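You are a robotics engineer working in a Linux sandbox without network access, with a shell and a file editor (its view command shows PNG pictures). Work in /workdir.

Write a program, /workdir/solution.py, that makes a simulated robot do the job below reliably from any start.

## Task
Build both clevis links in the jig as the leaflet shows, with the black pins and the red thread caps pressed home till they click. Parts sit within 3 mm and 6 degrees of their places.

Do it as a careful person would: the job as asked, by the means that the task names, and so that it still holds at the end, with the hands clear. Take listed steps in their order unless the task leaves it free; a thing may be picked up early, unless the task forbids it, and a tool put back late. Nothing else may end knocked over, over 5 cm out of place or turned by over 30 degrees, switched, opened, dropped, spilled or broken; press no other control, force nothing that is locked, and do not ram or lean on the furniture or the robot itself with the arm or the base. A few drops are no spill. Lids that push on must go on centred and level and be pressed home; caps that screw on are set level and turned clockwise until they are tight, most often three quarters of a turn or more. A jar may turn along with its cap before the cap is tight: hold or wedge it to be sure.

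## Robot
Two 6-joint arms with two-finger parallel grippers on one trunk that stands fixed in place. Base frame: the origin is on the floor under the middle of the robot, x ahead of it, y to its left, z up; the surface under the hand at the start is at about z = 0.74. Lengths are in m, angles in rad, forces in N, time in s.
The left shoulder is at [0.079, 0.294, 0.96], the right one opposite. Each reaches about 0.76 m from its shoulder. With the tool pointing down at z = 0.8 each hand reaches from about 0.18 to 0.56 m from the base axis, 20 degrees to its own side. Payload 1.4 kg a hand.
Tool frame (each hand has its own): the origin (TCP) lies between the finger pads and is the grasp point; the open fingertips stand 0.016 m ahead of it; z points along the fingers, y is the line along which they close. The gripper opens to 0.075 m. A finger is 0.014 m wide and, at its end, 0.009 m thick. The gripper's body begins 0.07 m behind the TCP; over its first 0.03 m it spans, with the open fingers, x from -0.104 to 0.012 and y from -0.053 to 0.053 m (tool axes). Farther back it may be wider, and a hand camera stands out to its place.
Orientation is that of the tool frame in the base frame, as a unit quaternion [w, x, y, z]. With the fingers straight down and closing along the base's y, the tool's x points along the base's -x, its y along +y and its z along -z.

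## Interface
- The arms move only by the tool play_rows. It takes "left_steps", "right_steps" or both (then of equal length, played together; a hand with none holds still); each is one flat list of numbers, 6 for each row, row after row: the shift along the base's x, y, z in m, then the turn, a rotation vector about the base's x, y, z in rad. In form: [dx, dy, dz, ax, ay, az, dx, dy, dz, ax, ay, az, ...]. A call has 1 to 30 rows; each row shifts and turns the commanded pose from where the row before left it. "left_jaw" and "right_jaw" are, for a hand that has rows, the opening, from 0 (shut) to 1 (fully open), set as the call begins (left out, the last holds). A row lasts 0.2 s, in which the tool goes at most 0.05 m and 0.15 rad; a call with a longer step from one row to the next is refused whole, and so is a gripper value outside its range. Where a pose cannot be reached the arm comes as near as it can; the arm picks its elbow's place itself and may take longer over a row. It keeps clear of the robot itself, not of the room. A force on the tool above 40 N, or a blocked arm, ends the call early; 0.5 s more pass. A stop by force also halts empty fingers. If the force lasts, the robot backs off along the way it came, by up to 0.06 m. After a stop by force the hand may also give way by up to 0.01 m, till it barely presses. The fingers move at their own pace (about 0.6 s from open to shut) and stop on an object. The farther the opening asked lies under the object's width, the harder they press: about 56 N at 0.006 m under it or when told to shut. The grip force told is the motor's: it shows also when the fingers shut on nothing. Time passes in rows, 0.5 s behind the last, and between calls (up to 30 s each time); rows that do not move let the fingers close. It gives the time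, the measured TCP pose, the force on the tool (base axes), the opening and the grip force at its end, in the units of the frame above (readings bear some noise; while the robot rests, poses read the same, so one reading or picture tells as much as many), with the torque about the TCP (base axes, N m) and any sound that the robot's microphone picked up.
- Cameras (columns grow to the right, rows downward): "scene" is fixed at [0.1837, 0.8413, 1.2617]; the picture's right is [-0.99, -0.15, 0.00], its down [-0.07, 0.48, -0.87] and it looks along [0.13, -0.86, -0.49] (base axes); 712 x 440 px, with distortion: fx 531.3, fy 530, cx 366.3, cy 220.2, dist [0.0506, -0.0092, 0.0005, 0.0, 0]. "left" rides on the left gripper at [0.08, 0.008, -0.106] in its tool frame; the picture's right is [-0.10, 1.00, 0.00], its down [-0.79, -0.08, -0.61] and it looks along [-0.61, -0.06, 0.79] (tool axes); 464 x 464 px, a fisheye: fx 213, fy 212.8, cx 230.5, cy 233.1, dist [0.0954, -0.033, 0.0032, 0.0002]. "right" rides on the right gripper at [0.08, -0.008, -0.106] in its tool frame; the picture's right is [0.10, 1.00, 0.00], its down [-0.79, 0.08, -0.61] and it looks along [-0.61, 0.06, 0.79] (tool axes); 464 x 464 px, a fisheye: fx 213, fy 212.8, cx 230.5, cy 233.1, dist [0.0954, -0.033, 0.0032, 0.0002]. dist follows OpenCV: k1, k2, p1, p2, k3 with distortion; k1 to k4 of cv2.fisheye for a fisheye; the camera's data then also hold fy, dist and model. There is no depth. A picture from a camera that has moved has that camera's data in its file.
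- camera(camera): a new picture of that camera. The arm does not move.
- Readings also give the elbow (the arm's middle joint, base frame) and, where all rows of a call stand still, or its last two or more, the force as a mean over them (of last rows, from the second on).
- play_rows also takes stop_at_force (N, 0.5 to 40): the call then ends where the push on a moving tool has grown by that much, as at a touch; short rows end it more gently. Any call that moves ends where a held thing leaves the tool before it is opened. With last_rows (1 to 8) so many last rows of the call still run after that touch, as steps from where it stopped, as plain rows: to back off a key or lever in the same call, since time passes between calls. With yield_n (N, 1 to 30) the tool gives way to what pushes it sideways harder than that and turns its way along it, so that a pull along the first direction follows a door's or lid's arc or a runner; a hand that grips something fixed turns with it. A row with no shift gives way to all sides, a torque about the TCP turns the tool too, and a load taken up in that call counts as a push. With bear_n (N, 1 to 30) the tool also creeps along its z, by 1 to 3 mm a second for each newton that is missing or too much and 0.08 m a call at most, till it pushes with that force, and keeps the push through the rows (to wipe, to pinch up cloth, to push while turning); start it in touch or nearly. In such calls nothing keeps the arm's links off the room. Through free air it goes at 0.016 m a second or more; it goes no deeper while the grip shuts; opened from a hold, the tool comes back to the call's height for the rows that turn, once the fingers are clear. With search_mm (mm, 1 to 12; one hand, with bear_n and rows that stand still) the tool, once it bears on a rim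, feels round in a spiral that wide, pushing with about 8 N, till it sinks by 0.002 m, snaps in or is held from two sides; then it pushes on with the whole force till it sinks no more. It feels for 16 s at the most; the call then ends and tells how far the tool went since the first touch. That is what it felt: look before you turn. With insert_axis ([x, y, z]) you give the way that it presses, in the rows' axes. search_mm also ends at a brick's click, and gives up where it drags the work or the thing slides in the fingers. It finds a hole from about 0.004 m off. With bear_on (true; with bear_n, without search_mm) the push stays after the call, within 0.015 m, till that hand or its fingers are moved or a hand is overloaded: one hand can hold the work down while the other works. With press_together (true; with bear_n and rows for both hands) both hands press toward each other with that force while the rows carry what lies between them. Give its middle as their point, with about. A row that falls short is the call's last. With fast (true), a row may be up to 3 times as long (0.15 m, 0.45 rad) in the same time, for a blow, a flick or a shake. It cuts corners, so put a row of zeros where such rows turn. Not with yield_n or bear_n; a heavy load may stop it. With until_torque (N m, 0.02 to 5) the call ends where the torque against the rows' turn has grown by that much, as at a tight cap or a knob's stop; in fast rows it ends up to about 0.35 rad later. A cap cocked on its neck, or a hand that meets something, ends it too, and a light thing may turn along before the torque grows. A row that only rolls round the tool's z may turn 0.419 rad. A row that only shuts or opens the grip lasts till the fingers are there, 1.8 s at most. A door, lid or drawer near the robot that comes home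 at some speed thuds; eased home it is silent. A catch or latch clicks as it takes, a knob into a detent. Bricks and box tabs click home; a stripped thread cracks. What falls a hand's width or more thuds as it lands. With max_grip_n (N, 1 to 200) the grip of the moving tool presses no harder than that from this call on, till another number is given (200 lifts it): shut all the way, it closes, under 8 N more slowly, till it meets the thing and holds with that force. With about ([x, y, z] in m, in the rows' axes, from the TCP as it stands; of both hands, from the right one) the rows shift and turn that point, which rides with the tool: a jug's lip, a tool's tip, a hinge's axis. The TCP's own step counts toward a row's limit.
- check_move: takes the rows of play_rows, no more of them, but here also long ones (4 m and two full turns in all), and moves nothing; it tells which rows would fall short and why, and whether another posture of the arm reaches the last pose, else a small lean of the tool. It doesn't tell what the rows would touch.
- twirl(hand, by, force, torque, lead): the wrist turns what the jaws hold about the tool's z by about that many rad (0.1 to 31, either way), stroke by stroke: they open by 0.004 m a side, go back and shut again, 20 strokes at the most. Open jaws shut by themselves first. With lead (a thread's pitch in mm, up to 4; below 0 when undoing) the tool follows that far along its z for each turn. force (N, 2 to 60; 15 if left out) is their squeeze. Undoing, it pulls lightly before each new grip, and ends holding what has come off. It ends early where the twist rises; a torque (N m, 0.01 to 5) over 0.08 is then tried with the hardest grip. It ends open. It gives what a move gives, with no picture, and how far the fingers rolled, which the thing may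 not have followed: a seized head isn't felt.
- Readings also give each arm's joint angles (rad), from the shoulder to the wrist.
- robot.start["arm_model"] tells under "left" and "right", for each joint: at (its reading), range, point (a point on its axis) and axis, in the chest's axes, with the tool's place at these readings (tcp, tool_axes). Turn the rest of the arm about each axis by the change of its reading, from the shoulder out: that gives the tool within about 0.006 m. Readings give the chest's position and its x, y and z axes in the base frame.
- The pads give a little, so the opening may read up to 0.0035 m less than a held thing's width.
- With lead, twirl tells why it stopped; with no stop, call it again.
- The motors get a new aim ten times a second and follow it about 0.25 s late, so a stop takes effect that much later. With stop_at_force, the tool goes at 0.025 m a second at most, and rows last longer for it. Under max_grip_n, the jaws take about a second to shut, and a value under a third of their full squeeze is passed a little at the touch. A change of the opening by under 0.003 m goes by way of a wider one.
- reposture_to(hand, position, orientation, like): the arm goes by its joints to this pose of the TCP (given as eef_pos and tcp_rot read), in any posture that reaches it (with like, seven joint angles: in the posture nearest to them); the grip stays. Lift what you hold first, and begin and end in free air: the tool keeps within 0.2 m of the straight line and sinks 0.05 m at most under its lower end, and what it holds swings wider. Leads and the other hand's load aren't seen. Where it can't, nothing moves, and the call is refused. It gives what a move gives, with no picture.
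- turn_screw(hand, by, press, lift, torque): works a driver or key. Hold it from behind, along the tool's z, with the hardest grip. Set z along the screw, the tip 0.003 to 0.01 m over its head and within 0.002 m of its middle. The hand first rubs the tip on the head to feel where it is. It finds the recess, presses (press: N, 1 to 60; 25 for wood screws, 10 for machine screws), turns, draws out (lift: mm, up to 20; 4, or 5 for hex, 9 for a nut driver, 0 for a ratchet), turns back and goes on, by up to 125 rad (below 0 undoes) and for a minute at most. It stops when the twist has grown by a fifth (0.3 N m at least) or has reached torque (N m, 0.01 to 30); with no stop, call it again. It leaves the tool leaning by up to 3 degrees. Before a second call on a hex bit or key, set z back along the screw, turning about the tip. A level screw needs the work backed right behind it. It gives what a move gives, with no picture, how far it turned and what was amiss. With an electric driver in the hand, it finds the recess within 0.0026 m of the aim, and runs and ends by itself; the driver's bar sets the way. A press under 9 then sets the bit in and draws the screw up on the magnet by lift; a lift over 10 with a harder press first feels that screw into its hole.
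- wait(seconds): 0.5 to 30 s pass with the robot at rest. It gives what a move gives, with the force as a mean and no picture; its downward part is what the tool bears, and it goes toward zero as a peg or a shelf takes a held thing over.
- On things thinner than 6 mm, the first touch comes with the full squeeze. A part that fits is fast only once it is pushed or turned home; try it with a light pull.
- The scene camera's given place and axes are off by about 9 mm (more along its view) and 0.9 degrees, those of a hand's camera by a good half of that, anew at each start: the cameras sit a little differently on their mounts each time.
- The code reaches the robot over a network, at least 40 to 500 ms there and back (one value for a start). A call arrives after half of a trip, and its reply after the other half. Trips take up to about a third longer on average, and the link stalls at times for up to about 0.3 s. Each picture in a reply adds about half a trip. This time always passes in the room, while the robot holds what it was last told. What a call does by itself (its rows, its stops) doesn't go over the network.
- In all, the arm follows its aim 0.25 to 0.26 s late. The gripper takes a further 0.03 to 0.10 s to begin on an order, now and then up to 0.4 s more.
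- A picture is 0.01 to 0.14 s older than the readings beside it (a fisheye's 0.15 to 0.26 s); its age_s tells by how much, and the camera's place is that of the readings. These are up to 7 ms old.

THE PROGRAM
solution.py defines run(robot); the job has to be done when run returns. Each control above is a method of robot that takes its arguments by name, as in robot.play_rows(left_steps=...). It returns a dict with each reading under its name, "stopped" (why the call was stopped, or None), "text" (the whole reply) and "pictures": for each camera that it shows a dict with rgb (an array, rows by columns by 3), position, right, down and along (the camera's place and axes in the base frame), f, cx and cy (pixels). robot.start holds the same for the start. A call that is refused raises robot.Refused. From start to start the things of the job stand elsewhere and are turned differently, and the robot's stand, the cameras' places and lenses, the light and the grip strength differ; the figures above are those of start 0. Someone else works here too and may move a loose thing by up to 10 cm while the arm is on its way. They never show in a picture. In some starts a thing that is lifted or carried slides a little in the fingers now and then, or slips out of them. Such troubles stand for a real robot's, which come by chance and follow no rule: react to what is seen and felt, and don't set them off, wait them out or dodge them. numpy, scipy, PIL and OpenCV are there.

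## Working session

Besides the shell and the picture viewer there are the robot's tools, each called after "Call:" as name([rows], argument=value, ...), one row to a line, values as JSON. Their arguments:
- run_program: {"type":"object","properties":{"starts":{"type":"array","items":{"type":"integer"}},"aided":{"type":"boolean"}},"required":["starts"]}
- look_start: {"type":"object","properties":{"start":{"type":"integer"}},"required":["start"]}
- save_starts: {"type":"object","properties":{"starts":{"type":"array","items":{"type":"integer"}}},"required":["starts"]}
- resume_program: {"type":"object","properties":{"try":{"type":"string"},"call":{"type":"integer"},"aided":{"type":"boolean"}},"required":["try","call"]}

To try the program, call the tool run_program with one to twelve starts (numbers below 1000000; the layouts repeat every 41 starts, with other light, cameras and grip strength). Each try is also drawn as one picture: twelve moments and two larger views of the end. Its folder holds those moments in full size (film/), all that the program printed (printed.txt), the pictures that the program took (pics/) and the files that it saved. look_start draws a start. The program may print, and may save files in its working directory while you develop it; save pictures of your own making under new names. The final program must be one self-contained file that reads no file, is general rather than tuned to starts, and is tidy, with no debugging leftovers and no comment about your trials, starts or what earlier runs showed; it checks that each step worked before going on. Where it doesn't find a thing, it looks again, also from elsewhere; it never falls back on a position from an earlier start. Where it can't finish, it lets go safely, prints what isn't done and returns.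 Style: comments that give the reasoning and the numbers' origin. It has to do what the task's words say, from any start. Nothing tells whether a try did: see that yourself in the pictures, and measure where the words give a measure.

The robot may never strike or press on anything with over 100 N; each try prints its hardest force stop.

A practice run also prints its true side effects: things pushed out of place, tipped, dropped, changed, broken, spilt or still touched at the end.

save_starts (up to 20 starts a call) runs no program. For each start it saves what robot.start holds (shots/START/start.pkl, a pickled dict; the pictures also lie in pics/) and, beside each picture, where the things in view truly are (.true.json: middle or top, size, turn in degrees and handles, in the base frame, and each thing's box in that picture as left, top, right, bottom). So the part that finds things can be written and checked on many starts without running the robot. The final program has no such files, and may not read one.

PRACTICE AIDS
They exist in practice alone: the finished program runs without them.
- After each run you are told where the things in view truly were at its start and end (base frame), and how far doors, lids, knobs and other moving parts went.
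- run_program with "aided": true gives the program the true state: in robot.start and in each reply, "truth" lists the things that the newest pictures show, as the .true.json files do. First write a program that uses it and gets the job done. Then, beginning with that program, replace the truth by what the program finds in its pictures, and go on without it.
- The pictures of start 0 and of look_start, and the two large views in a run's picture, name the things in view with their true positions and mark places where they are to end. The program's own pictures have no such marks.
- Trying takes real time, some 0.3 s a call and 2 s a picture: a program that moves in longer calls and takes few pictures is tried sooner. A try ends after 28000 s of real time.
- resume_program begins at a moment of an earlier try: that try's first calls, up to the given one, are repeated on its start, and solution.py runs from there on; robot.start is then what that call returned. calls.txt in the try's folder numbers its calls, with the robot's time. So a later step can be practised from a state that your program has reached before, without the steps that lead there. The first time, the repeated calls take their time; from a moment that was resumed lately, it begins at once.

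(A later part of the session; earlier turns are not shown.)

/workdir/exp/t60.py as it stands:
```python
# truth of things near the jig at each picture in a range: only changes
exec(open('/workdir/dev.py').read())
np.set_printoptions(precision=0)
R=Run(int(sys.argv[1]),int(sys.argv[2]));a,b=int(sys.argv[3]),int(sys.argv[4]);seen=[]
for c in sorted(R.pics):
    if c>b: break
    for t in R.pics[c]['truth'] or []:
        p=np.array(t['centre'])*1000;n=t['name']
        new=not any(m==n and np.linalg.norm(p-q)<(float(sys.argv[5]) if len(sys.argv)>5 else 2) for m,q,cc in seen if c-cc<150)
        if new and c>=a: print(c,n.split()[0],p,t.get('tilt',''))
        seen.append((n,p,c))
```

View /workdir/v/a.png

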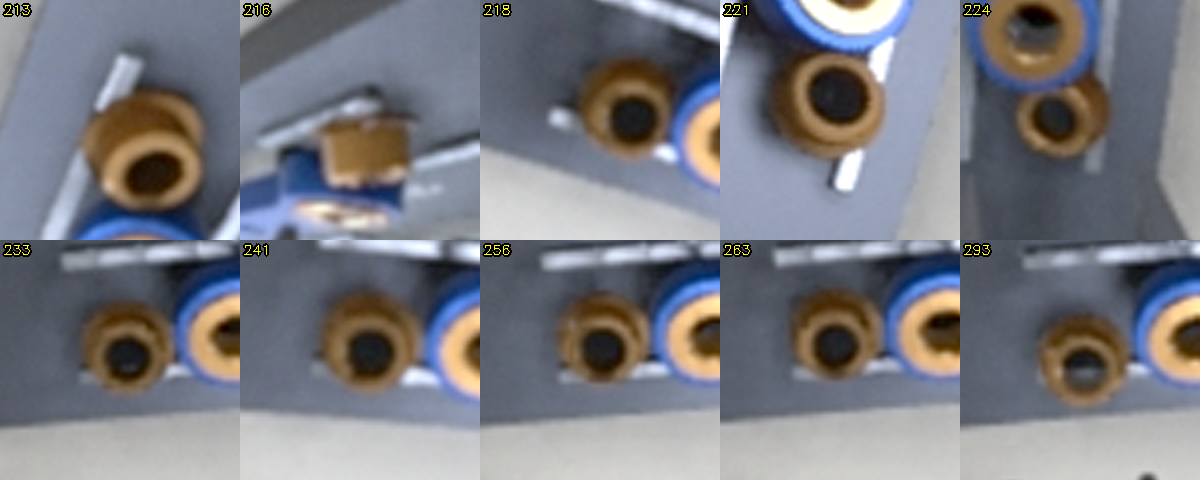

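```bash
cd /workdir && cat src/40_room.py src/60_plan.py
```

```text
# ---------------------------------------------------------------- room for the hand

def finger_points():
    """Points on one finger, from its pad (y = 0) outward; rows: z, values of x, thickness. It touches things
    sooner than its outline suggests: as a block 14 mm wide at the tip, with a heel 11.5 mm above that."""
    cuts = [(16, (7, 2, -2.5, -7), 9), (10, (7, -7), 9), (4.5, (7, -14, -20, -27, -33.5), 9), (-5, (7, -44), 9),
            (-12, (7, -52), 11), (-21, (7, -62), 17), (-30, (7, -72), 21), (-42, (7, -86), 22), (-56, (7, -102), 22)]
    return np.array([(x, y, z) for z, xs, thick in cuts for y in (0, thick) for x in xs]) * MM


FINGER = finger_points()
OUTSIDES = np.tile((FINGER[:, 1] > 0) & ((FINGER[:, 2] < 0) | (FINGER[:, 2] > 0.015)), 2)
# The body as the robot's data bound it, the wrist behind it, and the camera on its bracket.
BODY = np.vstack([box(np.linspace(-104, 12, 7), np.linspace(-53, 53, 7), (-68,)),
                  box((-104, -46, 12), (-53, 0, 53), (-100,)), lathe([(48, -150), (48, -220)], at=(-44, 0, 0), n=10),
                  box((30, 50), (-10, 10), (-112,)), box((72, 104), (-20, 0, 20), (-116,)),
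                  box((88,), (-20, 0, 20), (-100, -132))]) * MM
# The corners that the robot's own check for meeting itself goes by.
CORNERS = np.vstack([box((-20, -68), (-52, 52), (-68,)), box((-104, 12), (-25, 25), (-70,)),
                     box((-104,), (-48, 48), (-100,)), box((-94,), (-16, 16), (-150,)),
                     box((74, 88, 102), (-18, 18), (-116,)), box((88,), (-18, 18), (-102, -130))]) * MM
EYE, PAD = np.array([0.08, 0, -0.106]), np.array([0, 0, 0.011])      # the camera, and where the pads hold
SLAB_EDGE = np.array([0.165, 0.868])        # its front and its top, as that check has them
SLAB_UNDERSIDE = 0.788      # that check has 0.795, but goes by the command, which lies somewhat over the tool
MAP_CORNER, MAP_SIZE = np.array([0.1, -0.64]), (760, 1280)      # the map of heights has cells of 1 mm


def fingers(T, opening):
    own = FINGER + np.multiply.outer(np.asarray(opening) / 2, (0, 1, 0))[..., None, :]
    own = np.concatenate([own, own * (1, -1, 1)], -2)
    return own @ np.swapaxes(T[..., :3, :3], -1, -2) + T[..., None, :3, 3]


def gap_to_robot(hand, T, q, opening):
    """The least distance of the hand from the slab and from its own arm's foot: both where it truly
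    is (T), and where the robot's own check takes it to be by the joint readings q."""
    P = np.concatenate([points for at in (T, forward(hand, q))
                        for points in (act(at, CORNERS), fingers(at, opening)[..., OUTSIDES, :])], -2)
    foot = np.maximum(np.linalg.norm(P[..., :2] - shoulder(hand)[:2], axis=-1) - 0.06, P[..., 2] - 1.03)
    return np.maximum(np.minimum((P[..., ::2] - SLAB_EDGE).max(-1), foot), SLAB_UNDERSIDE - P[..., 2]).min(-1)


def cells(P):
    return np.clip(np.rint((P[..., :2] - MAP_CORNER) / MM).astype(np.int32), 0, np.subtract(MAP_SIZE, 1))


class Room:
    """How high things stand over each spot of the table, with 1, 4 and 10 mm to spare round them."""

    def __init__(self, things, walls):
        top = np.full(MAP_SIZE, TABLE, np.float32)
        pieces = [act(T, corners) for shape, T in things for corners in shape.corners]
        for P in sorted(pieces, key=lambda P: P[:, 2].max()):
            cv2.fillConvexPoly(top, cv2.convexHull(cells(P)[:, ::-1].copy()), float(P[:, 2].max()))
        self.tight, self.near, self.wide = (cv2.dilate(top, np.ones((n, n), np.uint8)) for n in (3, 9, 21))
        # A pin that stands on its tip falls at the least touch, so it is given a wide berth if that can be had.
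        self.walls, self.by_pins = walls, np.zeros_like(top)
        for shape, T in things:
            if shape is PIN and T[2, 2] > 0.9 and T[2, 3] < TABLE + 24 * MM:
                cv2.circle(self.by_pins, cells(T[:3, 3])[::-1].tolist(), 26, TABLE + 50 * MM, -1)

    @staticmethod
    def gap(heights, P):
        return (P[..., 2] - heights[tuple(np.moveaxis(cells(P), -1, 0))]).min(-1)

    def travel_gap(self, hand, T, q, opening, load):
        P = np.concatenate([act(T, np.vstack([BODY, load])), fingers(T, opening)], -2)
        # A standing pin, the tallest part, may have been put anywhere meanwhile.
        return np.min([self.gap(self.wide, P), self.gap(self.walls, P), P[..., 2].min(-1) - TABLE - 40 * MM,
                       gap_to_robot(hand, T, q, opening)], 0)


# ---------------------------------------------------------------- choosing grips

def skin(shape):
    """Points all over a shape, about 2 mm apart or closer."""
    points = []
    for corners in shape.corners:
        for a, b, c in corners[ConvexHull(corners).simplices]:
            a, b, c = sorted((a, b, c), key=lambda p: np.linalg.norm(p - (a + b + c) / 3))
            for u in np.linspace(0, 1, int(np.linalg.norm(c - a) / 0.002) + 2):
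                count = int(np.linalg.norm(b - a) * (1 - u) / 0.002) + 2
                points.extend(np.linspace(a + u * (c - a), b + u * (c - b), count))
    points = np.array(points)
    return points[np.unique(np.rint(points / 0.001), axis=0, return_index=True)[1]]


class Grips:
    """Tool poses G in a part's frame, with the part's width between the pads and how little they are liked.
    Each may also be had after any of the turns, which leave the part looking the same."""

    def __init__(self, entries, turns):
        self.G, self.width, self.cost = (np.array(column) for column in zip(*entries))
        self.turns = turns


def grip(point, yaw, roll, tilt, pad, width, cost):
    """The part's point lies at pad = (x, z) in the tool frame; sizes in mm, angles in degrees."""
    R = rot(2, yaw * DEG) @ rot(0, roll * DEG) @ tool_axes(0, tilt * DEG)
    return pose((point - R @ (pad[0], 0, pad[1])) * MM, R), width * MM, cost


def near_tip(tilt, depth, deepest=np.inf):
    """A spot on the pad that lies `depth` above its lowest corner when it is tilted so.
    Tilted far back, the finger's heel is lower still; that stays within `deepest` under the spot."""
    down = np.array([np.sin(tilt * DEG), np.cos(tilt * DEG)])
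    corner = np.array([np.clip(tilt / 30, -1, 1) * 6, 16])
    level = max(np.max([(7, 16), (-7, 16)] @ down) - depth, (-33.5, 4.5) @ down - max(depth, deepest))
    return corner + down * (level - corner @ down)


TILTS = (-45, -35, -25, -15, 0, 10, 20, 30, 38, 45, 50)


def bar_grips(kind):
    """Across the bar's shank, or across one of its eyes."""
    eye = NESTS[kind][1]
    # Leaning sideways, the pads hold a flat bar by its edges only.
    for tilt, roll in product(TILTS, (0, -7, 7, -13, 13)):
        for x in (0, -eye / 2, eye / 2):
            pad = near_tip(tilt, 3.4 - abs(roll) / 6, 0)
            yield grip((x, 0, 0), 0, roll, tilt, pad, 17.5, 0.3 * (x != 0) + abs(roll) / 8)
        for yaw, end, shift in product((-35, -25, 25, 35), (1, -1), (0, 3)):
            pad = near_tip(tilt, 3.4 - abs(roll) / 5, 0) + (shift, 0)
            yield grip((end * eye, 0, 0), yaw, roll, tilt, pad, 25.2, 1.5 + abs(roll) / 8 + shift / 10)


def fork_grips():
    """By the sides of its back or its ears, by its two ends, by its flats, or by its stud."""
    for tilt, yaw in product(TILTS, (0, 180)):
        yield grip((21, 0, 2), yaw, 0, tilt, near_tip(tilt, 7, 9), 24.5, 0)
        yield grip((3, 0, 2), yaw, 0, tilt, near_tip(tilt, 7, 9), 24.5, 1.5)
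        yield grip((22.65, 0, 0), yaw + 90, 0, tilt, near_tip(tilt, 7, 10.5), 69.8, 1)
        yield grip((21, 0, 0), yaw, 90, tilt, near_tip(tilt, 5, 10.5), 23.8, 0)
        for roll, x in product(range(-80, 91, 10), (45, 49, 54)):
            depth = 3.3 if 25 < abs(roll) < 45 else 5       # rolled, the lower finger nears the table
            yield grip((x, 0, 0), yaw, roll, tilt, near_tip(tilt, depth, 10.5), 11.5, 0.8 + (x - 45) / 40)


def round_grips(kind):
    """Across a bush's flange or body, a pin's head or shank, or a cap, at any tilt to its axis; a cap also endwise."""
    tilts = (10, 20, 30, 38, 44, 50, 55, 60, 68, 78, 90, 105, 120, 130, 135, 150, 165)
    for tilt in (0, *(side * tilt for tilt in tilts for side in (1, -1)), 180):
        if kind == "bush":
            # The nearer the fingertips it is held, the deeper it can be led into the bar.
            yield grip((0, 0, 4.8), 0, 0, tilt, near_tip(tilt, 4.2, 9) if -45 < tilt <= 20 else (0, 11.8), 20, 0)
            if -45 < tilt < 0:
                yield grip((0, 0, 4.8), 0, 0, tilt, near_tip(tilt, 2.7), 20, 1.5)
            from_below = np.clip(wrap((tilt + 180) * DEG) / DEG, -45, 45)
            yield grip((0, 0, -3), 0, 0, tilt, near_tip(from_below, 3.5), 14.8, 1)
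        elif kind == "pin":
            yield grip((0, 0, 16.5 if abs(tilt) <= 60 else 14.5), 0, 0, tilt, (0, 11.5), 17.4, 0)
            for z in (-3, -13):
                yield grip((0, 0, z), 0, 0, tilt, (0, 12.5), 9.8, 2)
        else:
            for z, pad in product((0, 4, 7), (11.8, 13, 14.3, 15.6)):
                yield grip((0, 0, z), 0, 0, tilt, (0, pad), 16.5, abs(z - 3) / 30 + (pad - 11.8) / 3)
    if kind == "cap":
        for roll, tilt in product((90, -90), (0, 20, 40)):
            yield grip((0, 0, 0), 0, roll, tilt, near_tip(tilt, 4.5), 21.7, 0.5)


def usable_grips(kind):
    """Those grips in which the pads meet the part only where they are meant to."""
    points, kept = skin(SHAPES[kind]), []
    for G, width, cost in bar_grips(kind) if kind in NESTS else round_grips(kind) if kind in ROUND else fork_grips():
        x, y, z = act(inv(G), points).T / MM
        between = (z < 16.5) & (x < 7.3) & (x > np.where(z > 5, -7.5, -34))
        leaning = abs(G[2, 1]) * 9 if kind in NESTS else 0
        if between.any() and np.abs(y[between]).max() < width / MM / 2 + 0.4 + leaning / 2:
            kept.append((G, width, cost))
    angles = np.arange(0, 360, 10 if kind in ROUND else 180) * DEG
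    return Grips(kept, pose(R=rot(0 if kind == "fork" else 2, angles)))


def rough_grips(part):
    """Pinches from any side, the jaws wide enough to come down round the part. It turns as they shut."""
    entries, tilts, widths = [], (-35, -28, -15, 0, 25, 45), (22, 37, 52, 66)
    for point, yaw, tilt, width in product(part.core(), range(-130, 131, 10), tilts, widths):
        height, off_middle = (point[2] - part.floor()) / MM, np.linalg.norm(point - part.middle()) / MM
        G, width, cost = grip(point / MM, yaw, 0, tilt, near_tip(tilt, min(0.65 * height, 7), 0.8 * height),
                              width, width / 40 + off_middle / 30)
        entries.append((inv(part.T) @ G, width, cost))
    return Grips(entries, np.eye(4)[None])


GRIPS = {kind: usable_grips(kind) for kind in SHAPES}
HOVER = pose((0, 0, -0.035))        # from here the camera sees a part whole, ahead of the fingertips


def spare(kind, T):
    """How much wider than a part at T the jaws open; a pin that stands must not even be brushed."""
    return 0.016 if kind == "pin" and is_upright(kind, T) else 0.008


def lifted(T):
    """Where the hand first takes a part that it has gripped at T: up, and near the slab also away from it."""
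    return pose(np.multiply.outer(np.clip((0.23 - T[..., 0, 3]) / 2, 0, 0.015), (1, 0, 0))) @ raised(T, 0.021)


def pose_costs(calibration, room, hand, T, opening):
    """What speaks against each of these tool poses: infinite where it cannot be had."""
    q, slack = calibration.joints(hand, T)
    slack = np.minimum(slack, 2.75 - q[:, 2])       # folded more, the hand meets its own arm
    cost = np.where(slack > 0.03, 3 * np.maximum(0.3 - slack, 0), np.inf)
    ok = np.isfinite(cost)
    T, q, opening = T[ok], q[ok], (opening + np.zeros(len(T)))[ok]
    tips, body = fingers(T, opening), act(T, BODY)
    to_robot = gap_to_robot(hand, T, q, opening) / MM
    tight, near, wide, by_pins = (room.gap(*pair) / MM for pair in (
        (room.tight, tips), (room.near, tips), (room.wide, body), (room.by_pins, tips)))
    to_walls = np.minimum(room.gap(room.walls, body), room.gap(room.walls, tips)) / MM
    # With the camera behind the slab's edge, the hand would have to work blind.
    eye, pad = np.moveaxis(act(T, (EYE, PAD)), -2, 0)
    sight = eye + (pad - eye) * np.clip((eye[:, 2:] - SLAB_EDGE[1]) / (eye - pad)[:, 2:], 0, 1)
    cost[ok] += 2.5 * np.clip((SLAB_EDGE[0] - sight[:, 0]) / 0.012 + 1, 0, 1)
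    # The arm is soft, so where there is no other way it may be let graze something.
    grazing = np.min([(to_robot - 2) / 5, (tight - 0.3) / 1.5, (wide - 2) / 3], 0)
    cost[ok] += np.select([grazing > 0, grazing > -1], [0, 8], np.inf) + (
        np.clip(1.5 - to_robot / 8, 0, 1.5) + np.clip(-near / 4, 0, 0.8) + 0.5 * np.clip(1 - wide / 12, 0, 1)
        + np.clip(-by_pins / 8, 0, 1.2) + np.clip(-to_walls / 3, 0, 30))
    return cost


def grip_costs(world, room, hand, kind, way, grips, picking):
    """For each grip: the least cost of holding a part along these poses, to be picked up or let go at the
    last one, and the turn of the part that gives it."""
    held = grips.turns @ grips.G[:, None]
    T = way[-1] @ held
    lean, roll = np.arccos(np.clip(-T[..., 2, 2], -1, 1)) / DEG, np.arcsin(np.abs(T[..., 2, 1]).clip(0, 1)) / DEG
    base = np.where(lean < 63, 0.02 * np.maximum(lean - 8, 0) + 0.02 * roll, np.inf)
    worst, shut = np.zeros(base.shape), grips.width[:, None] + np.zeros_like(base)
    wide = shut + spare(kind, way[-1])
    if picking:
        on_the_way = [(T @ HOVER, wide), (lifted(T), shut + 0.003)]
        base += 2.5 * world.glaring(way[-1][:3, 3], act(T @ HOVER, [EYE])[..., 0, :])
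    else:
        on_the_way = [(W @ held, shut) for W in way[:-1]] + [(raised(T, 0.02), wide)]
    for P, opening in [(T, wide), (T, shut + 0.003)] + on_the_way:
        ok = np.isfinite(base + worst)
        if ok.any():
            worst[ok] = np.maximum(worst[ok], pose_costs(world.calibration, room, hand, P[ok], opening[ok]))
    return (base + worst).min(1), grips.turns[(base + worst).argmin(1)]


def levelled(kind, T):
    """A round part's frame, spun so that its y is level: the listed grips then include level ones."""
    if kind not in ROUND:
        return T
    y = unit(np.cross(UP, T[:3, 2])) if not is_upright(kind, T) else unit(np.cross(T[:3, 2], (1, 0, 0)))
    return pose(T[:3, 3], np.c_[np.cross(y, T[:3, 2]), y, T[:3, 2]])


# Heights over the plate (mm) of the seated parts' origins, and where a cap's middle lies on its fork.
BAR_HEIGHT, FORK_HEIGHT = SADDLE + 4.5, 11.9
BUSH_HEIGHT, PIN_HEIGHT, CAP_ALONG = SADDLE + 9 - 4.1, 2 * FORK_HEIGHT - 8.2, 48.5
# From the first look down to where it is let go: shifts (mm) of a part from its seat, in its own frame.
APPROACH = {"blue": [(0, 0, 16), (0, 0, 1)], "green": [(0, 0, 16), (0, 0, 1)], "bush": [(-22, 0, 17), (0, 0, 6)],
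            "fork": [(43, 0, 9), (43, 0, 0)], "pin": [(16, 0, 37), (0, 0, 2)], "cap": [(-3, 0, 27), (0, 0, 0)]}


def seat_pose(kind, nest, end):
    """Where a part belongs, in the jig's frame; end is +1 or -1 for the two ends of a nest."""
    x, hole, _ = NESTS[nest]
    outward = rot(2, (end or 1) * np.pi / 2)
    if kind == "cap":
        return pose(np.multiply((x, end * (hole + CAP_ALONG), FORK_HEIGHT), MM), outward @ rot(1, np.pi / 2))
    height = {"bush": BUSH_HEIGHT, "fork": FORK_HEIGHT, "pin": PIN_HEIGHT}.get(kind, BAR_HEIGHT)
    return pose(np.multiply((x, end * hole, height), MM), outward)


class Place:
    """Somewhere to bring a part: its poses on the way in. seat is (kind, nest, end), or None for a put-down;
    tips tells that the part will not stay there as it is let go."""

    def __init__(self, way, seat=None, cost=0.0, tips=False):
        self.way, self.seat, self.cost, self.tips = way, seat, cost, tips


def seat_place(world, seat):
    T = world.calibration.jig() @ seat_pose(*seat)
    return Place([T @ pose(np.multiply(shift, MM)) for shift in APPROACH[seat[0]]], seat)


def obstacles(world, seats, margin=0.018):
    """The loose parts in the way to these seats, or in that of the fingers that push a fork or a cap home."""
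    way = []
    for kind, nest, end in seats:
        T = world.calibration.jig() @ seat_pose(kind, nest, end)
        outward, length = world.calibration.jig()[:3, 1] * end, {"fork": 70, "cap": 60}.get(kind, 1)
        way += [Part(kind, pose(outward * far * MM) @ T).core() for far in range(0, length, 10)]
    return [part for part in world.loose if part.failures < 5 and part.covers(np.vstack(way), margin)]


def stopovers(world, room, kind, rests=None):
    """Free spots where a part could be put down, in each way it can rest, to be gripped afresh."""
    table = cv2.resize(np.uint8(world.table > 0.15), None, fx=5, fy=5, interpolation=cv2.INTER_NEAREST)
    corner = np.rint((np.array([axis[0] for axis in TABLE_AXES]) - MAP_CORNER) / MM)
    table = cv2.warpAffine(table, np.array([[1, 0, corner[1]], [0, 1, corner[0]]]), MAP_SIZE[::-1])
    free = table & (room.tight < TABLE + MM) & (room.walls == 0)
    elbow_room = cv2.distanceTransform(np.uint8(free), cv2.DIST_L2, 3) * MM
    spots, places = grid(np.arange(0.24, 0.6, 0.01), np.arange(-0.36, 0.37, 0.01), TABLE).reshape(-1, 3), []
    for rest, dislike in rests or PUT_DOWN[kind]:
        tips = all(rest[:3, 2] @ stable[:3, 2] < np.cos(8 * DEG) for stable in RESTS[kind])
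        for yaw in [0] if rests or is_upright(kind, rest) else np.arange(0, 180 if kind in NESTS else 360, 30) * DEG:
            core = Part(kind, pose(R=rot(2, yaw)) @ rest).core()
            space = elbow_room[tuple(np.moveaxis(cells(spots[:, None] + core), -1, 0))].min(1)
            for wish in ((0.42, 0), (0.38, 0.22), (0.38, -0.22), (0.5, 0.05)):
                merit = np.minimum(space, 0.045) * 5 - np.linalg.norm(spots[:, :2] - wish, axis=1) - 9 * (space < 0.028)
                T = pose(spots[merit.argmax()], rot(2, yaw)) @ rest
                if merit.max() > -1 and not any(np.abs(T - place.way[-1]).max() < 0.03 for place in places):
                    places.append(Place([raised(T, 0.015), T], cost=dislike, tips=tips))
    if kind == "cap" and world.rack is not None and not rests:
        for T in world.rack @ np.array(CRADLES):
            if room.tight[tuple(cells(T[:3, 3]))] < T[2, 3]:
                places.append(Place([raised(T, 0.015), levelled(kind, T)], cost=2.5))
    return places


# How a part may be put down, and the cost of that: round things may roll off, a standing pin may topple.
# The hand tilts by 80 degrees at most, so a part that lies the wrong way up is set on an edge, to tip the rest.
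PUT_DOWN = {"blue": [(resting(4.5), 2)], "green": [(resting(4.5), 2)],
            "fork": [(resting(11.9), 2), (resting(17, 30, 0), 5)],
            "bush": [(resting(5.5), 2), (resting(9.6, 85), 5), (resting(12, 100), 7)],
            "pin": [(resting(21.5), 4), (resting(7.6, 82), 4), (resting(13, 105), 7)],
            "cap": [(resting(11), 4), (resting(11, 180), 4), (resting(8.2, 90), 5), (resting(11, 105), 7)]}


CHANCE = np.random.default_rng(0)


class Planner:
    """Finds the hand and grip that bring a part to its seat, if need be by way of one or two put-downs."""

    def __init__(self, world, kind):
        self.world, self.kind, self.grips, self.room = world, kind, GRIPS[kind], world.room()

    def costs(self, way, picking, room=None, grips=None):
        """Costs and turns, each by hand and grip."""
        both = [grip_costs(self.world, room or self.room, hand, self.kind, way, grips or self.grips, picking)
                for hand in HANDS]
        return np.array([cost for cost, _ in both]), np.array([turn for _, turn in both])

    def onward(self, places, goal_costs, room):
        """For each stopover, the cost of getting from there to the goal."""
        take = np.array([self.costs(place.way[-1:], True, room)[0] for place in places]) + self.grips.cost
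        put = np.array([self.costs(place.way, False, room)[0] for place in places])
        direct = (take + goal_costs).min((1, 2)) + [place.cost for place in places]
        twice = (take + (put + direct[:, None, None]).min(0)).min((1, 2)) + [place.cost for place in places]
        return np.minimum(direct, twice), put

    def hindrances(self, part, seat):
        """The loose parts whose going would give the hand much more room at this part or at its seat."""
        way = seat_place(self.world, seat).way

        def cost(*gone):
            room = self.world.room(part, *gone)
            return self.costs([part.T], True, room)[0].min() + self.costs(way, False, room)[0].min()

        now, spots = cost(), np.vstack([part.core(), way[0][:3, 3]])
        return [other for other in self.world.loose
                if other is not part and other.covers(spots, 0.16) and cost(other) < now - 4]

    def shift(self, part, goal):
        """A move that takes a part which lies badly to a free spot in a rough grip; None if there is none."""
        grips, room = rough_grips(part), self.world.room(part)
        shutting = [room.gap(room.tight, fingers(part.T @ grips.G, share * grips.width)) for share in (0.1, 0.4, 0.7)]
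        take = self.costs([part.T], True, self.room, grips)[0] + grips.cost
        take += np.where(np.min(shutting, 0) > 0, 0, np.inf) + min(part.failures, 3) * CHANCE.random(take.shape) / 2
        rest, moves = pose((0, 0, part.T[2, 3] - part.floor()), part.T[:3, :3]), []
        for place in stopovers(self.world, self.room, self.kind, [(rest, 0)]):
            total = take + self.costs(place.way, False, room, grips)[0] + np.linalg.norm(place.way[-1] - part.T)
            h, j = np.unravel_index(total.argmin(), total.shape)
            moves.append(Move(part, HANDS[h], grips.G[j], grips.width[j], place, np.eye(4), goal, total[h, j],
                              rough=True))
        return min((move for move in moves if move.cost < 8), key=lambda move: move.cost, default=None)

    def choose(self, parts, seats, active, aside=False):
        """The next move, or None if there is none. With aside, it only takes a part to a free spot."""
        if not parts:
            return None
        for part in parts:
            part.T = levelled(self.kind, part.T)
        goals = [seat_place(self.world, seat) for seat in seats]
        rooms = [self.world.room(part) for part in parts]
        takes = [self.costs([part.T], True, room) for part, room in zip(parts, rooms)]
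        extra = self.grips.cost + np.array([[0.3 * (hand != active)] for hand in HANDS])
        # After failures chance has a say, so that the same grip is not tried over and over.
        takes = [(cost + extra + min(part.failures, 3) * CHANCE.random(cost.shape), turn)
                 for part, (cost, turn) in zip(parts, takes)]
        # From a hand that leans far, a bush and a pin are better gripped afresh: the one has only its thin flange
        # to be held by, and the other is seen from so low that its place over the hole hardly shows.
        tilt = np.arctan2(-self.grips.G[:, 2, 0], -self.grips.G[:, 2, 2]) / DEG
        steep = {"bush": np.abs(tilt), "pin": np.maximum(tilt, -tilt - 25)}.get(self.kind, 0)
        # A fork that is held by its two ends spins in the grip, and cannot be led in between its rails.
        puts = [self.costs(goal.way, False)[0] + np.clip((steep - 25) / 2, 0, 7) + 7 * (self.grips.width > 0.05)
                for goal in goals]
        table = np.array([[(take + put).min() for put in puts] for take, _ in takes])
        barred = np.array([[not aside and any(other is not part for other in obstacles(self.world, [seat]))
                            for seat in seats] for part in parts])
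        # By the near nest the hand has least room, and its back hangs over the far one; so the near one comes first.
        # Parts that are hard to get at come last, when the others are out of the way.
        far = np.array([seat[1] == "blue" for seat in seats])
        hard = [min(take.min(), 30) / 4 + 2 * part.failures for part, (take, _) in zip(parts, takes)]
        worth = np.minimum(table, 9) + 50 * barred + 3 * far + np.outer(hard, 1 - 0.3 * far)
        for i, k in sorted(zip(*linear_sum_assignment(worth)), key=lambda pair: worth[pair]):
            if barred[i, k]:
                break
            (take, turn), total, place = takes[i], takes[i][0] + (np.inf if aside else puts[k]), goals[k]
            awkward = take.min() > 6 - 1.5 * parts[i].failures and not parts[i].way_out.any()
            move = awkward and not is_upright(self.kind, parts[i].T) and self.shift(parts[i], goals[k])
            if move:
                return move
            if total.min() > 4.5 and np.isfinite(take.min()):
                places = stopovers(self.world, self.room if aside else rooms[i], self.kind)
                for stop, rest, put in zip(places, *self.onward(places, puts[k], rooms[i])):
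                    rest = min(rest, 20) if aside else rest
                    if (take + put + rest).min() < total.min():
                        total, place = take + put + rest, stop
            h, j = np.unravel_index(total.argmin(), total.shape)
            if np.isfinite(total[h, j]):
                G, width = turn[h, j] @ self.grips.G[j], self.grips.width[j]
                _, turns = self.costs(place.way, False, rooms[i], Grips([(G, width, 0)], self.grips.turns))
                return Move(parts[i], HANDS[h], G, width, place, turns[h, 0], goals[k], total[h, j])


class Move:
    """G is the tool's pose in the part's frame; place is where it goes now, goal its seat."""

    def __init__(self, part, hand, G, width, place, turn, goal, cost, rough=False):
        self.part, self.hand, self.G, self.width, self.rough = part, hand, G, width, rough
        self.place, self.turn, self.goal, self.cost = place, turn, goal, cost
```

```bash
cd /workdir && W=170 ./lg 27 193 347 400 'orient|line_up|advance|rack|jig m|base m|lookout|held|SLID|spot' | head -50; python3 exp/t60.py 27 193 290 420 | tail -n +16 | head -30;  W=170 ./lg 27 193 400 2000 'orient|line_up|advance|rack|jig m|base m|lookout|held|SLID|spot|hover|settle|first|width|GAUGE|press|felt|PUSH|SEATED' | tail -n 42
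```

```text
 347  680 BLOCKED [ 0.55 -1.16 7.38] [ 0.28 -0.96 -0. ]
 351  685 GAUGE gap 3.1 tips 9.1 dip 0.61 [ 1.05 -0.4 1.32]
 362  705 press 2 [-0.08 0.32 4.42 0.14 -0.37 0.06] []
 366  708 SEATED m0.54 s0.67 l115 [ 0.59 -0.1 7.11 0.02 0.45 0.01] [1.21 1.22]
 368  711 SEATED m0.73 s0.77 l116 [ 0.92 -0.34 7.36 0.42 0.02 0.01] [1.5 1.5]
 368  711 STUCK ('bush', 'blue', 1) 7.36
 368  711 MOVE ('bush', 'blue', 1) left cost 19.1 w20 [0.39 0.16 0.77] 100/1/-44  direct
 370  724 first [ 0. 0. 0. 0. -0. -0.] False
 370  724 REPLAN
 372  730 search bush [0.39 0.16 0.77] left ['fork', 'fork', 'fork', 'fork', 'pin', 'pin', 'pin', 'pin', 'cap', 'cap', 'cap', 'cap']
 374  740 search bush [0.39 0.16 0.77] left ['fork', 'fork', 'fork', 'fork', 'pin', 'pin', 'pin', 'pin', 'cap', 'cap', 'cap', 'cap']
 376  747 search bush [0.39 0.16 0.77] left ['fork', 'fork', 'fork', 'fork', 'pin', 'pin', 'pin', 'pin', 'cap', 'cap', 'cap', 'cap']
 376  747 NO MOVE bush [('bush', 'blue', 1)] []
 378  757 SEATED m0.75 s0.77 l116 [ 0.86 -0.37 7.28 -0.13 -0.08 0.04] [1.52 1.53]
 379  757 SEATED m0.77 s0.77 l116 [ 0.84 -0.36 7.31 0.1 -0.09 0.01] [1.53 1.52]
 379  757 PUSH left -120/0/0 9.40
 384  771 settle [ 1.23 -0.37 1.63] 5.00
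 386  776 settle [ 0.39 -0.27 -0.34] 5.00
 388  779 press 6 [ 0.36 2.05 7.83 0.55 -0.41 0.38] []
 389  780 felt 10.21
 391  782 SEATED m0.70 s0.67 l92 [-0.24 -1.44 -1.59 0.29 -1.03 0.01] [0. 1.37]
 391  782 HOME ('bush', 'blue', 1)
 391  782 MOVE ('fork', 'green', -1) left cost 0.0 w24 [0.52 0.34 0.75] 58/0/0  direct
 393  790 first [1.02 2.31 0.05 0.38 0.96 0.38] True
 396  797 hover [ 0.49 -0.61 -1.58 0.19 0.5 -0.17] m0.90 s0.64 l432
 396  797 hover [ 0.72 1.99 -1.89 0.41 -0.07 -0.27] m0.73 s0.53 l398
 399  804 settle [-0.35 0.02 -0.03] 6.46
 400  805 width 24.00 24.50 [ 0.16 0. 0.03 -0. -0.31 0. ]
410 steel [305. -13. 771.] 91
418 steel [304.   4. 764.] 90
 426  853 HOME ('fork', 'green', -1)
 426  853 MOVE ('fork', 'green', 1) left cost 0.2 w24 [0.3 0.27 0.75] -83/0/0  direct
 457  910 HOME ('fork', 'green', 1)
 457  910 MOVE ('fork', 'blue', 1) left cost 0.0 w24 [0.45 0.27 0.75] -78/-1/1  direct
 476  942 search fork [0.44 0.29 0.78] left ['fork', 'pin', 'pin', 'pin', 'pin', 'cap', 'cap', 'cap', 'cap', 'fork']
 476  942 MOVE ('fork', 'blue', 1) left cost 0.0 w24 [0.39 0.31 0.75] 97/-1/0  direct
 507 1008 HOME ('fork', 'blue', 1)
 507 1008 MOVE ('fork', 'blue', -1) left cost 0.8 w24 [0.44 0.27 0.75] 104/2/9  direct
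 541 1074 HOME ('fork', 'blue', -1)
 541 1074 MOVE ('pin', 'green', 1) left cost 0.0 w17 [0.51 0.27 0.76] 30/0/0  direct
 566 1122 TEXT ['heard: snap']
 569 1126 HOME ('pin', 'green', 1)
 569 1126 MOVE ('pin', 'green', -1) right cost 0.3 w17 [ 0.4 -0.17 0.76] 50/0/0  direct
 593 1172 TEXT ['heard: snap']
 596 1176 HOME ('pin', 'green', -1)
 596 1176 MOVE ('pin', 'blue', -1) right cost 0.0 w17 [ 0.54 -0.27 0.76] -100/0/1  direct
 609 1207 DROP pin [ 0.47 -0.13 0.84] 75/0/50
 611 1210 TROUBLE dropped by the test
 616 1217 search pin [ 0.47 -0.13 0.84] right ['pin', 'cap', 'cap', 'cap', 'cap']
 618 1249 search pin [ 0.51 -0.2 0.81] right ['pin', 'cap', 'cap', 'cap', 'cap']
 620 1266 search pin [ 0.54 -0.27 0.78] right ['pin', 'cap', 'cap', 'cap', 'cap']
 622 1286 search pin [ 0.47 -0.13 0.84] right ['pin', 'cap', 'cap', 'cap', 'cap']
 624 1317 search pin [ 0.47 -0.13 0.84] right ['pin', 'cap', 'cap', 'cap', 'cap', 'pin']
 624 1317 MOVE ('pin', 'blue', -1) right cost 0.0 w17 [ 0.26 -0.09 0.76] 90/0/1  direct
 648 1389 TEXT ['heard: snap']
 651 1393 HOME ('pin', 'blue', -1)
 651 1393 MOVE ('pin', 'blue', 1) right cost 2.0 w37 [ 0.47 -0.14 0.76] 90/0/25 ROUGH via [ 0.38 -0.22 0.75]
 653 1400 REPLAN
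 655 1413 search pin [ 0.47 -0.15 0.76] right ['cap', 'cap', 'cap', 'cap']
 657 1430 search pin [ 0.47 -0.15 0.76] right ['cap', 'cap', 'cap', 'cap']
 659 1459 search pin [ 0.47 -0.15 0.76] right ['cap', 'cap', 'cap', 'cap']
 659 1459 NO MOVE pin [('pin', 'blue', 1)] []
 661 1470 search pin [ 0.47 -0.15 0.76] right ['cap', 'cap', 'cap', 'pin', 'cap']
 661 1470 MOVE ('pin', 'blue', 1) right cost 1.4 w37 [ 0.48 -0.13 0.76] -90/0/0 ROUGH via [ 0.38 -0.22 0.75]
 663 1486 REPLAN
 665 1495 search pin [ 0.47 -0.14 0.76] right ['cap', 'cap', 'cap', 'cap']
 667 1506 search pin [ 0.47 -0.14 0.76] right ['cap', 'cap', 'cap', 'cap']
 669 1518 search pin [ 0.47 -0.14 0.76] right ['cap', 'cap', 'cap', 'cap']
 669 1518 NO MOVE pin [('pin', 'blue', 1)] []
 673 1538 UNDONE [('pin', 'blue', 1), ('cap', 'blue', 1), ('cap', 'blue', -1), ('cap', 'green', 1), ('cap', 'green', -1)]
```

```bash
cd /workdir && for n in 022 025 026 027; do echo run $n; grep -H -o "TROUBLE.*" runs/${n}_start*/log.txt | grep -v "by the test" | cut -c1-90 | sed 's/runs\///; s/\/log.txt:TROUBLE//' | awk '{k=$1; $1=""; c[$0]=c[$0]" "substr(k,10)} END{for(x in c) print "  ",x,"->",c[x]}' | cut -c1-200; done; echo; for f in runs/02[5-7]_start*/log.txt; do awk '/ MOVE /{k=$4} / felt /{print k, $4}' $f; done | sort | awk '{c[$1]=c[$1]" "$2} END{for(x in c) print x, c[x]}' | cut -c1-700
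```

```text
run 022
    the right arm was stopped: stopped in row 6 (right hand): ->  53
    again the right arm fell short of a pose ->  55 55 55
    the green does not lie in the fingers as it should ->  41
    the fingers do not get down to the bush ->  53 53 53 66
    the fingers do not get down to the cap ->  59
    again the left arm fell short of a pose ->  79 79 79 79 79 79 79 79 79
    the left arm fell short of a pose ->  55 55
    the right arm was stopped: stopped in row 5 (right hand): ->  41
    the right arm fell short of a pose ->  55
    again the left arm was stopped: stopped in row 1 (left ha ->  41
    the fork does not get down between its rails ->  59
    the fingers do not get down to the fork ->  55 79
    the fingers do not get down to the pin ->  53 55
run 025
    the right arm was stopped: stopped in row 6 (right hand): ->  58
    the left arm was stopped: stopped in row 6 (left hand): t ->  92
    the left arm was stopped: stopped in row 8 (left hand): ->  100
    the fingers do not get down to the cap ->  100
    the fingers did not get the pin ->  92
run 026
    the bush has slipped out ->  125 125 125
    again the left arm was stopped: stopped in row 2 (left h ->  125 125 125
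    the right arm was stopped: stopped in row 14 (right hand ->  135
    the green does not lie in the fingers as it should ->  143 143
    the fingers did not get the cap ->  136
    the left arm was stopped: stopped in row 10 (left hand): ->  150
    the fingers do not get down to the bush ->  135
    the fingers did not get the green ->  143
    again the left arm was stopped: stopped in row 5 (left h ->  143
    the blue does not go in ->  125
run 027
    again the left arm was stopped: stopped in row 2 (left h ->  159
    the cap does not go in ->  179
    the left arm was stopped: stopped in row 6 (left hand): ->  166
    the left arm was stopped: stopped in row 10 (left hand): ->  166
    the fingers do not get down to the bush ->  159
    the fingers do not get down to the green ->  166 166
    the left arm was stopped: stopped in row 1 (left hand): ->  193
    the right arm was stopped: stopped in row 7 (right hand) ->  179
    again the left arm was stopped: stopped in row 4 (left h ->  166
    the fingers do not get down to the fork ->  159 159 159
    the fingers did not get the bush ->  193 193 193 193
    the fingers do not get down to the pin ->  166 166 179
    again the left arm was stopped: stopped in row 3 (left h ->  166

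('bush',  -1.46 -11.27 -6.71 0.49 0.84 1.20 1.23 1.58 2.32 5.31
('green',  0.54 1.06 10.21 10.61
('fork',  -0.01 -0.07 -0.08 -0.11 -0.12 -0.19 -0.19 -0.26 -0.37 -0.53 -0.56 -0.75 -1.45 -1.65 -2.06 0.06 0.11 0.13 0.14 0.14 0.16 0.17 0.18 0.20 0.23 0.24 0.30 0.30 0.32 0.32 0.34 0.36 0.46 0.49 0.50 0.52 0.54 0.58 0.60 0.61 0.62 0.62 0.62 0.63 0.68 0.68 0.69 0.70 0.70 0.72 0.72 0.73 0.74 0.75 0.75 0.83 0.87 0.88 0.90 0.94 0.96 0.98 0.98 0.99 1.00 1.01 1.02 1.06 1.07 1.08 1.08 1.08 1.11 1.15 1.18 1.18 1.20 1.21 1.22 1.27 1.28 1.28 1.28 1.29 1.32 1.32 1.33 1.33 1.34 1.34 1.35 1.36 1.36 1.37 1.37 1.38 1.40 1.41 1.43 1.45 1.47 1.49 1.54 1.56 1.57 1.58 1.58 1.61 1.71 1.79 1.81 1.85 1.87 1.91 1.92 1.96 1.97 16.72 19.59 19.88 2.00 2.08 2.09 2.12 2.18 2.18 2.19 2.34 2.47 2.47 2.49 2.56 2.92 2.94 20
('blue',  14.59 15.13
MOVE  10.21
('pin',  1.61 1.83 2.01 2.10 2.20 2.28 2.30 2.37 2.37 3.38 3.48
('cap',  3.10 3.71 4.71 4.75 4.84 5.27 5.37
```

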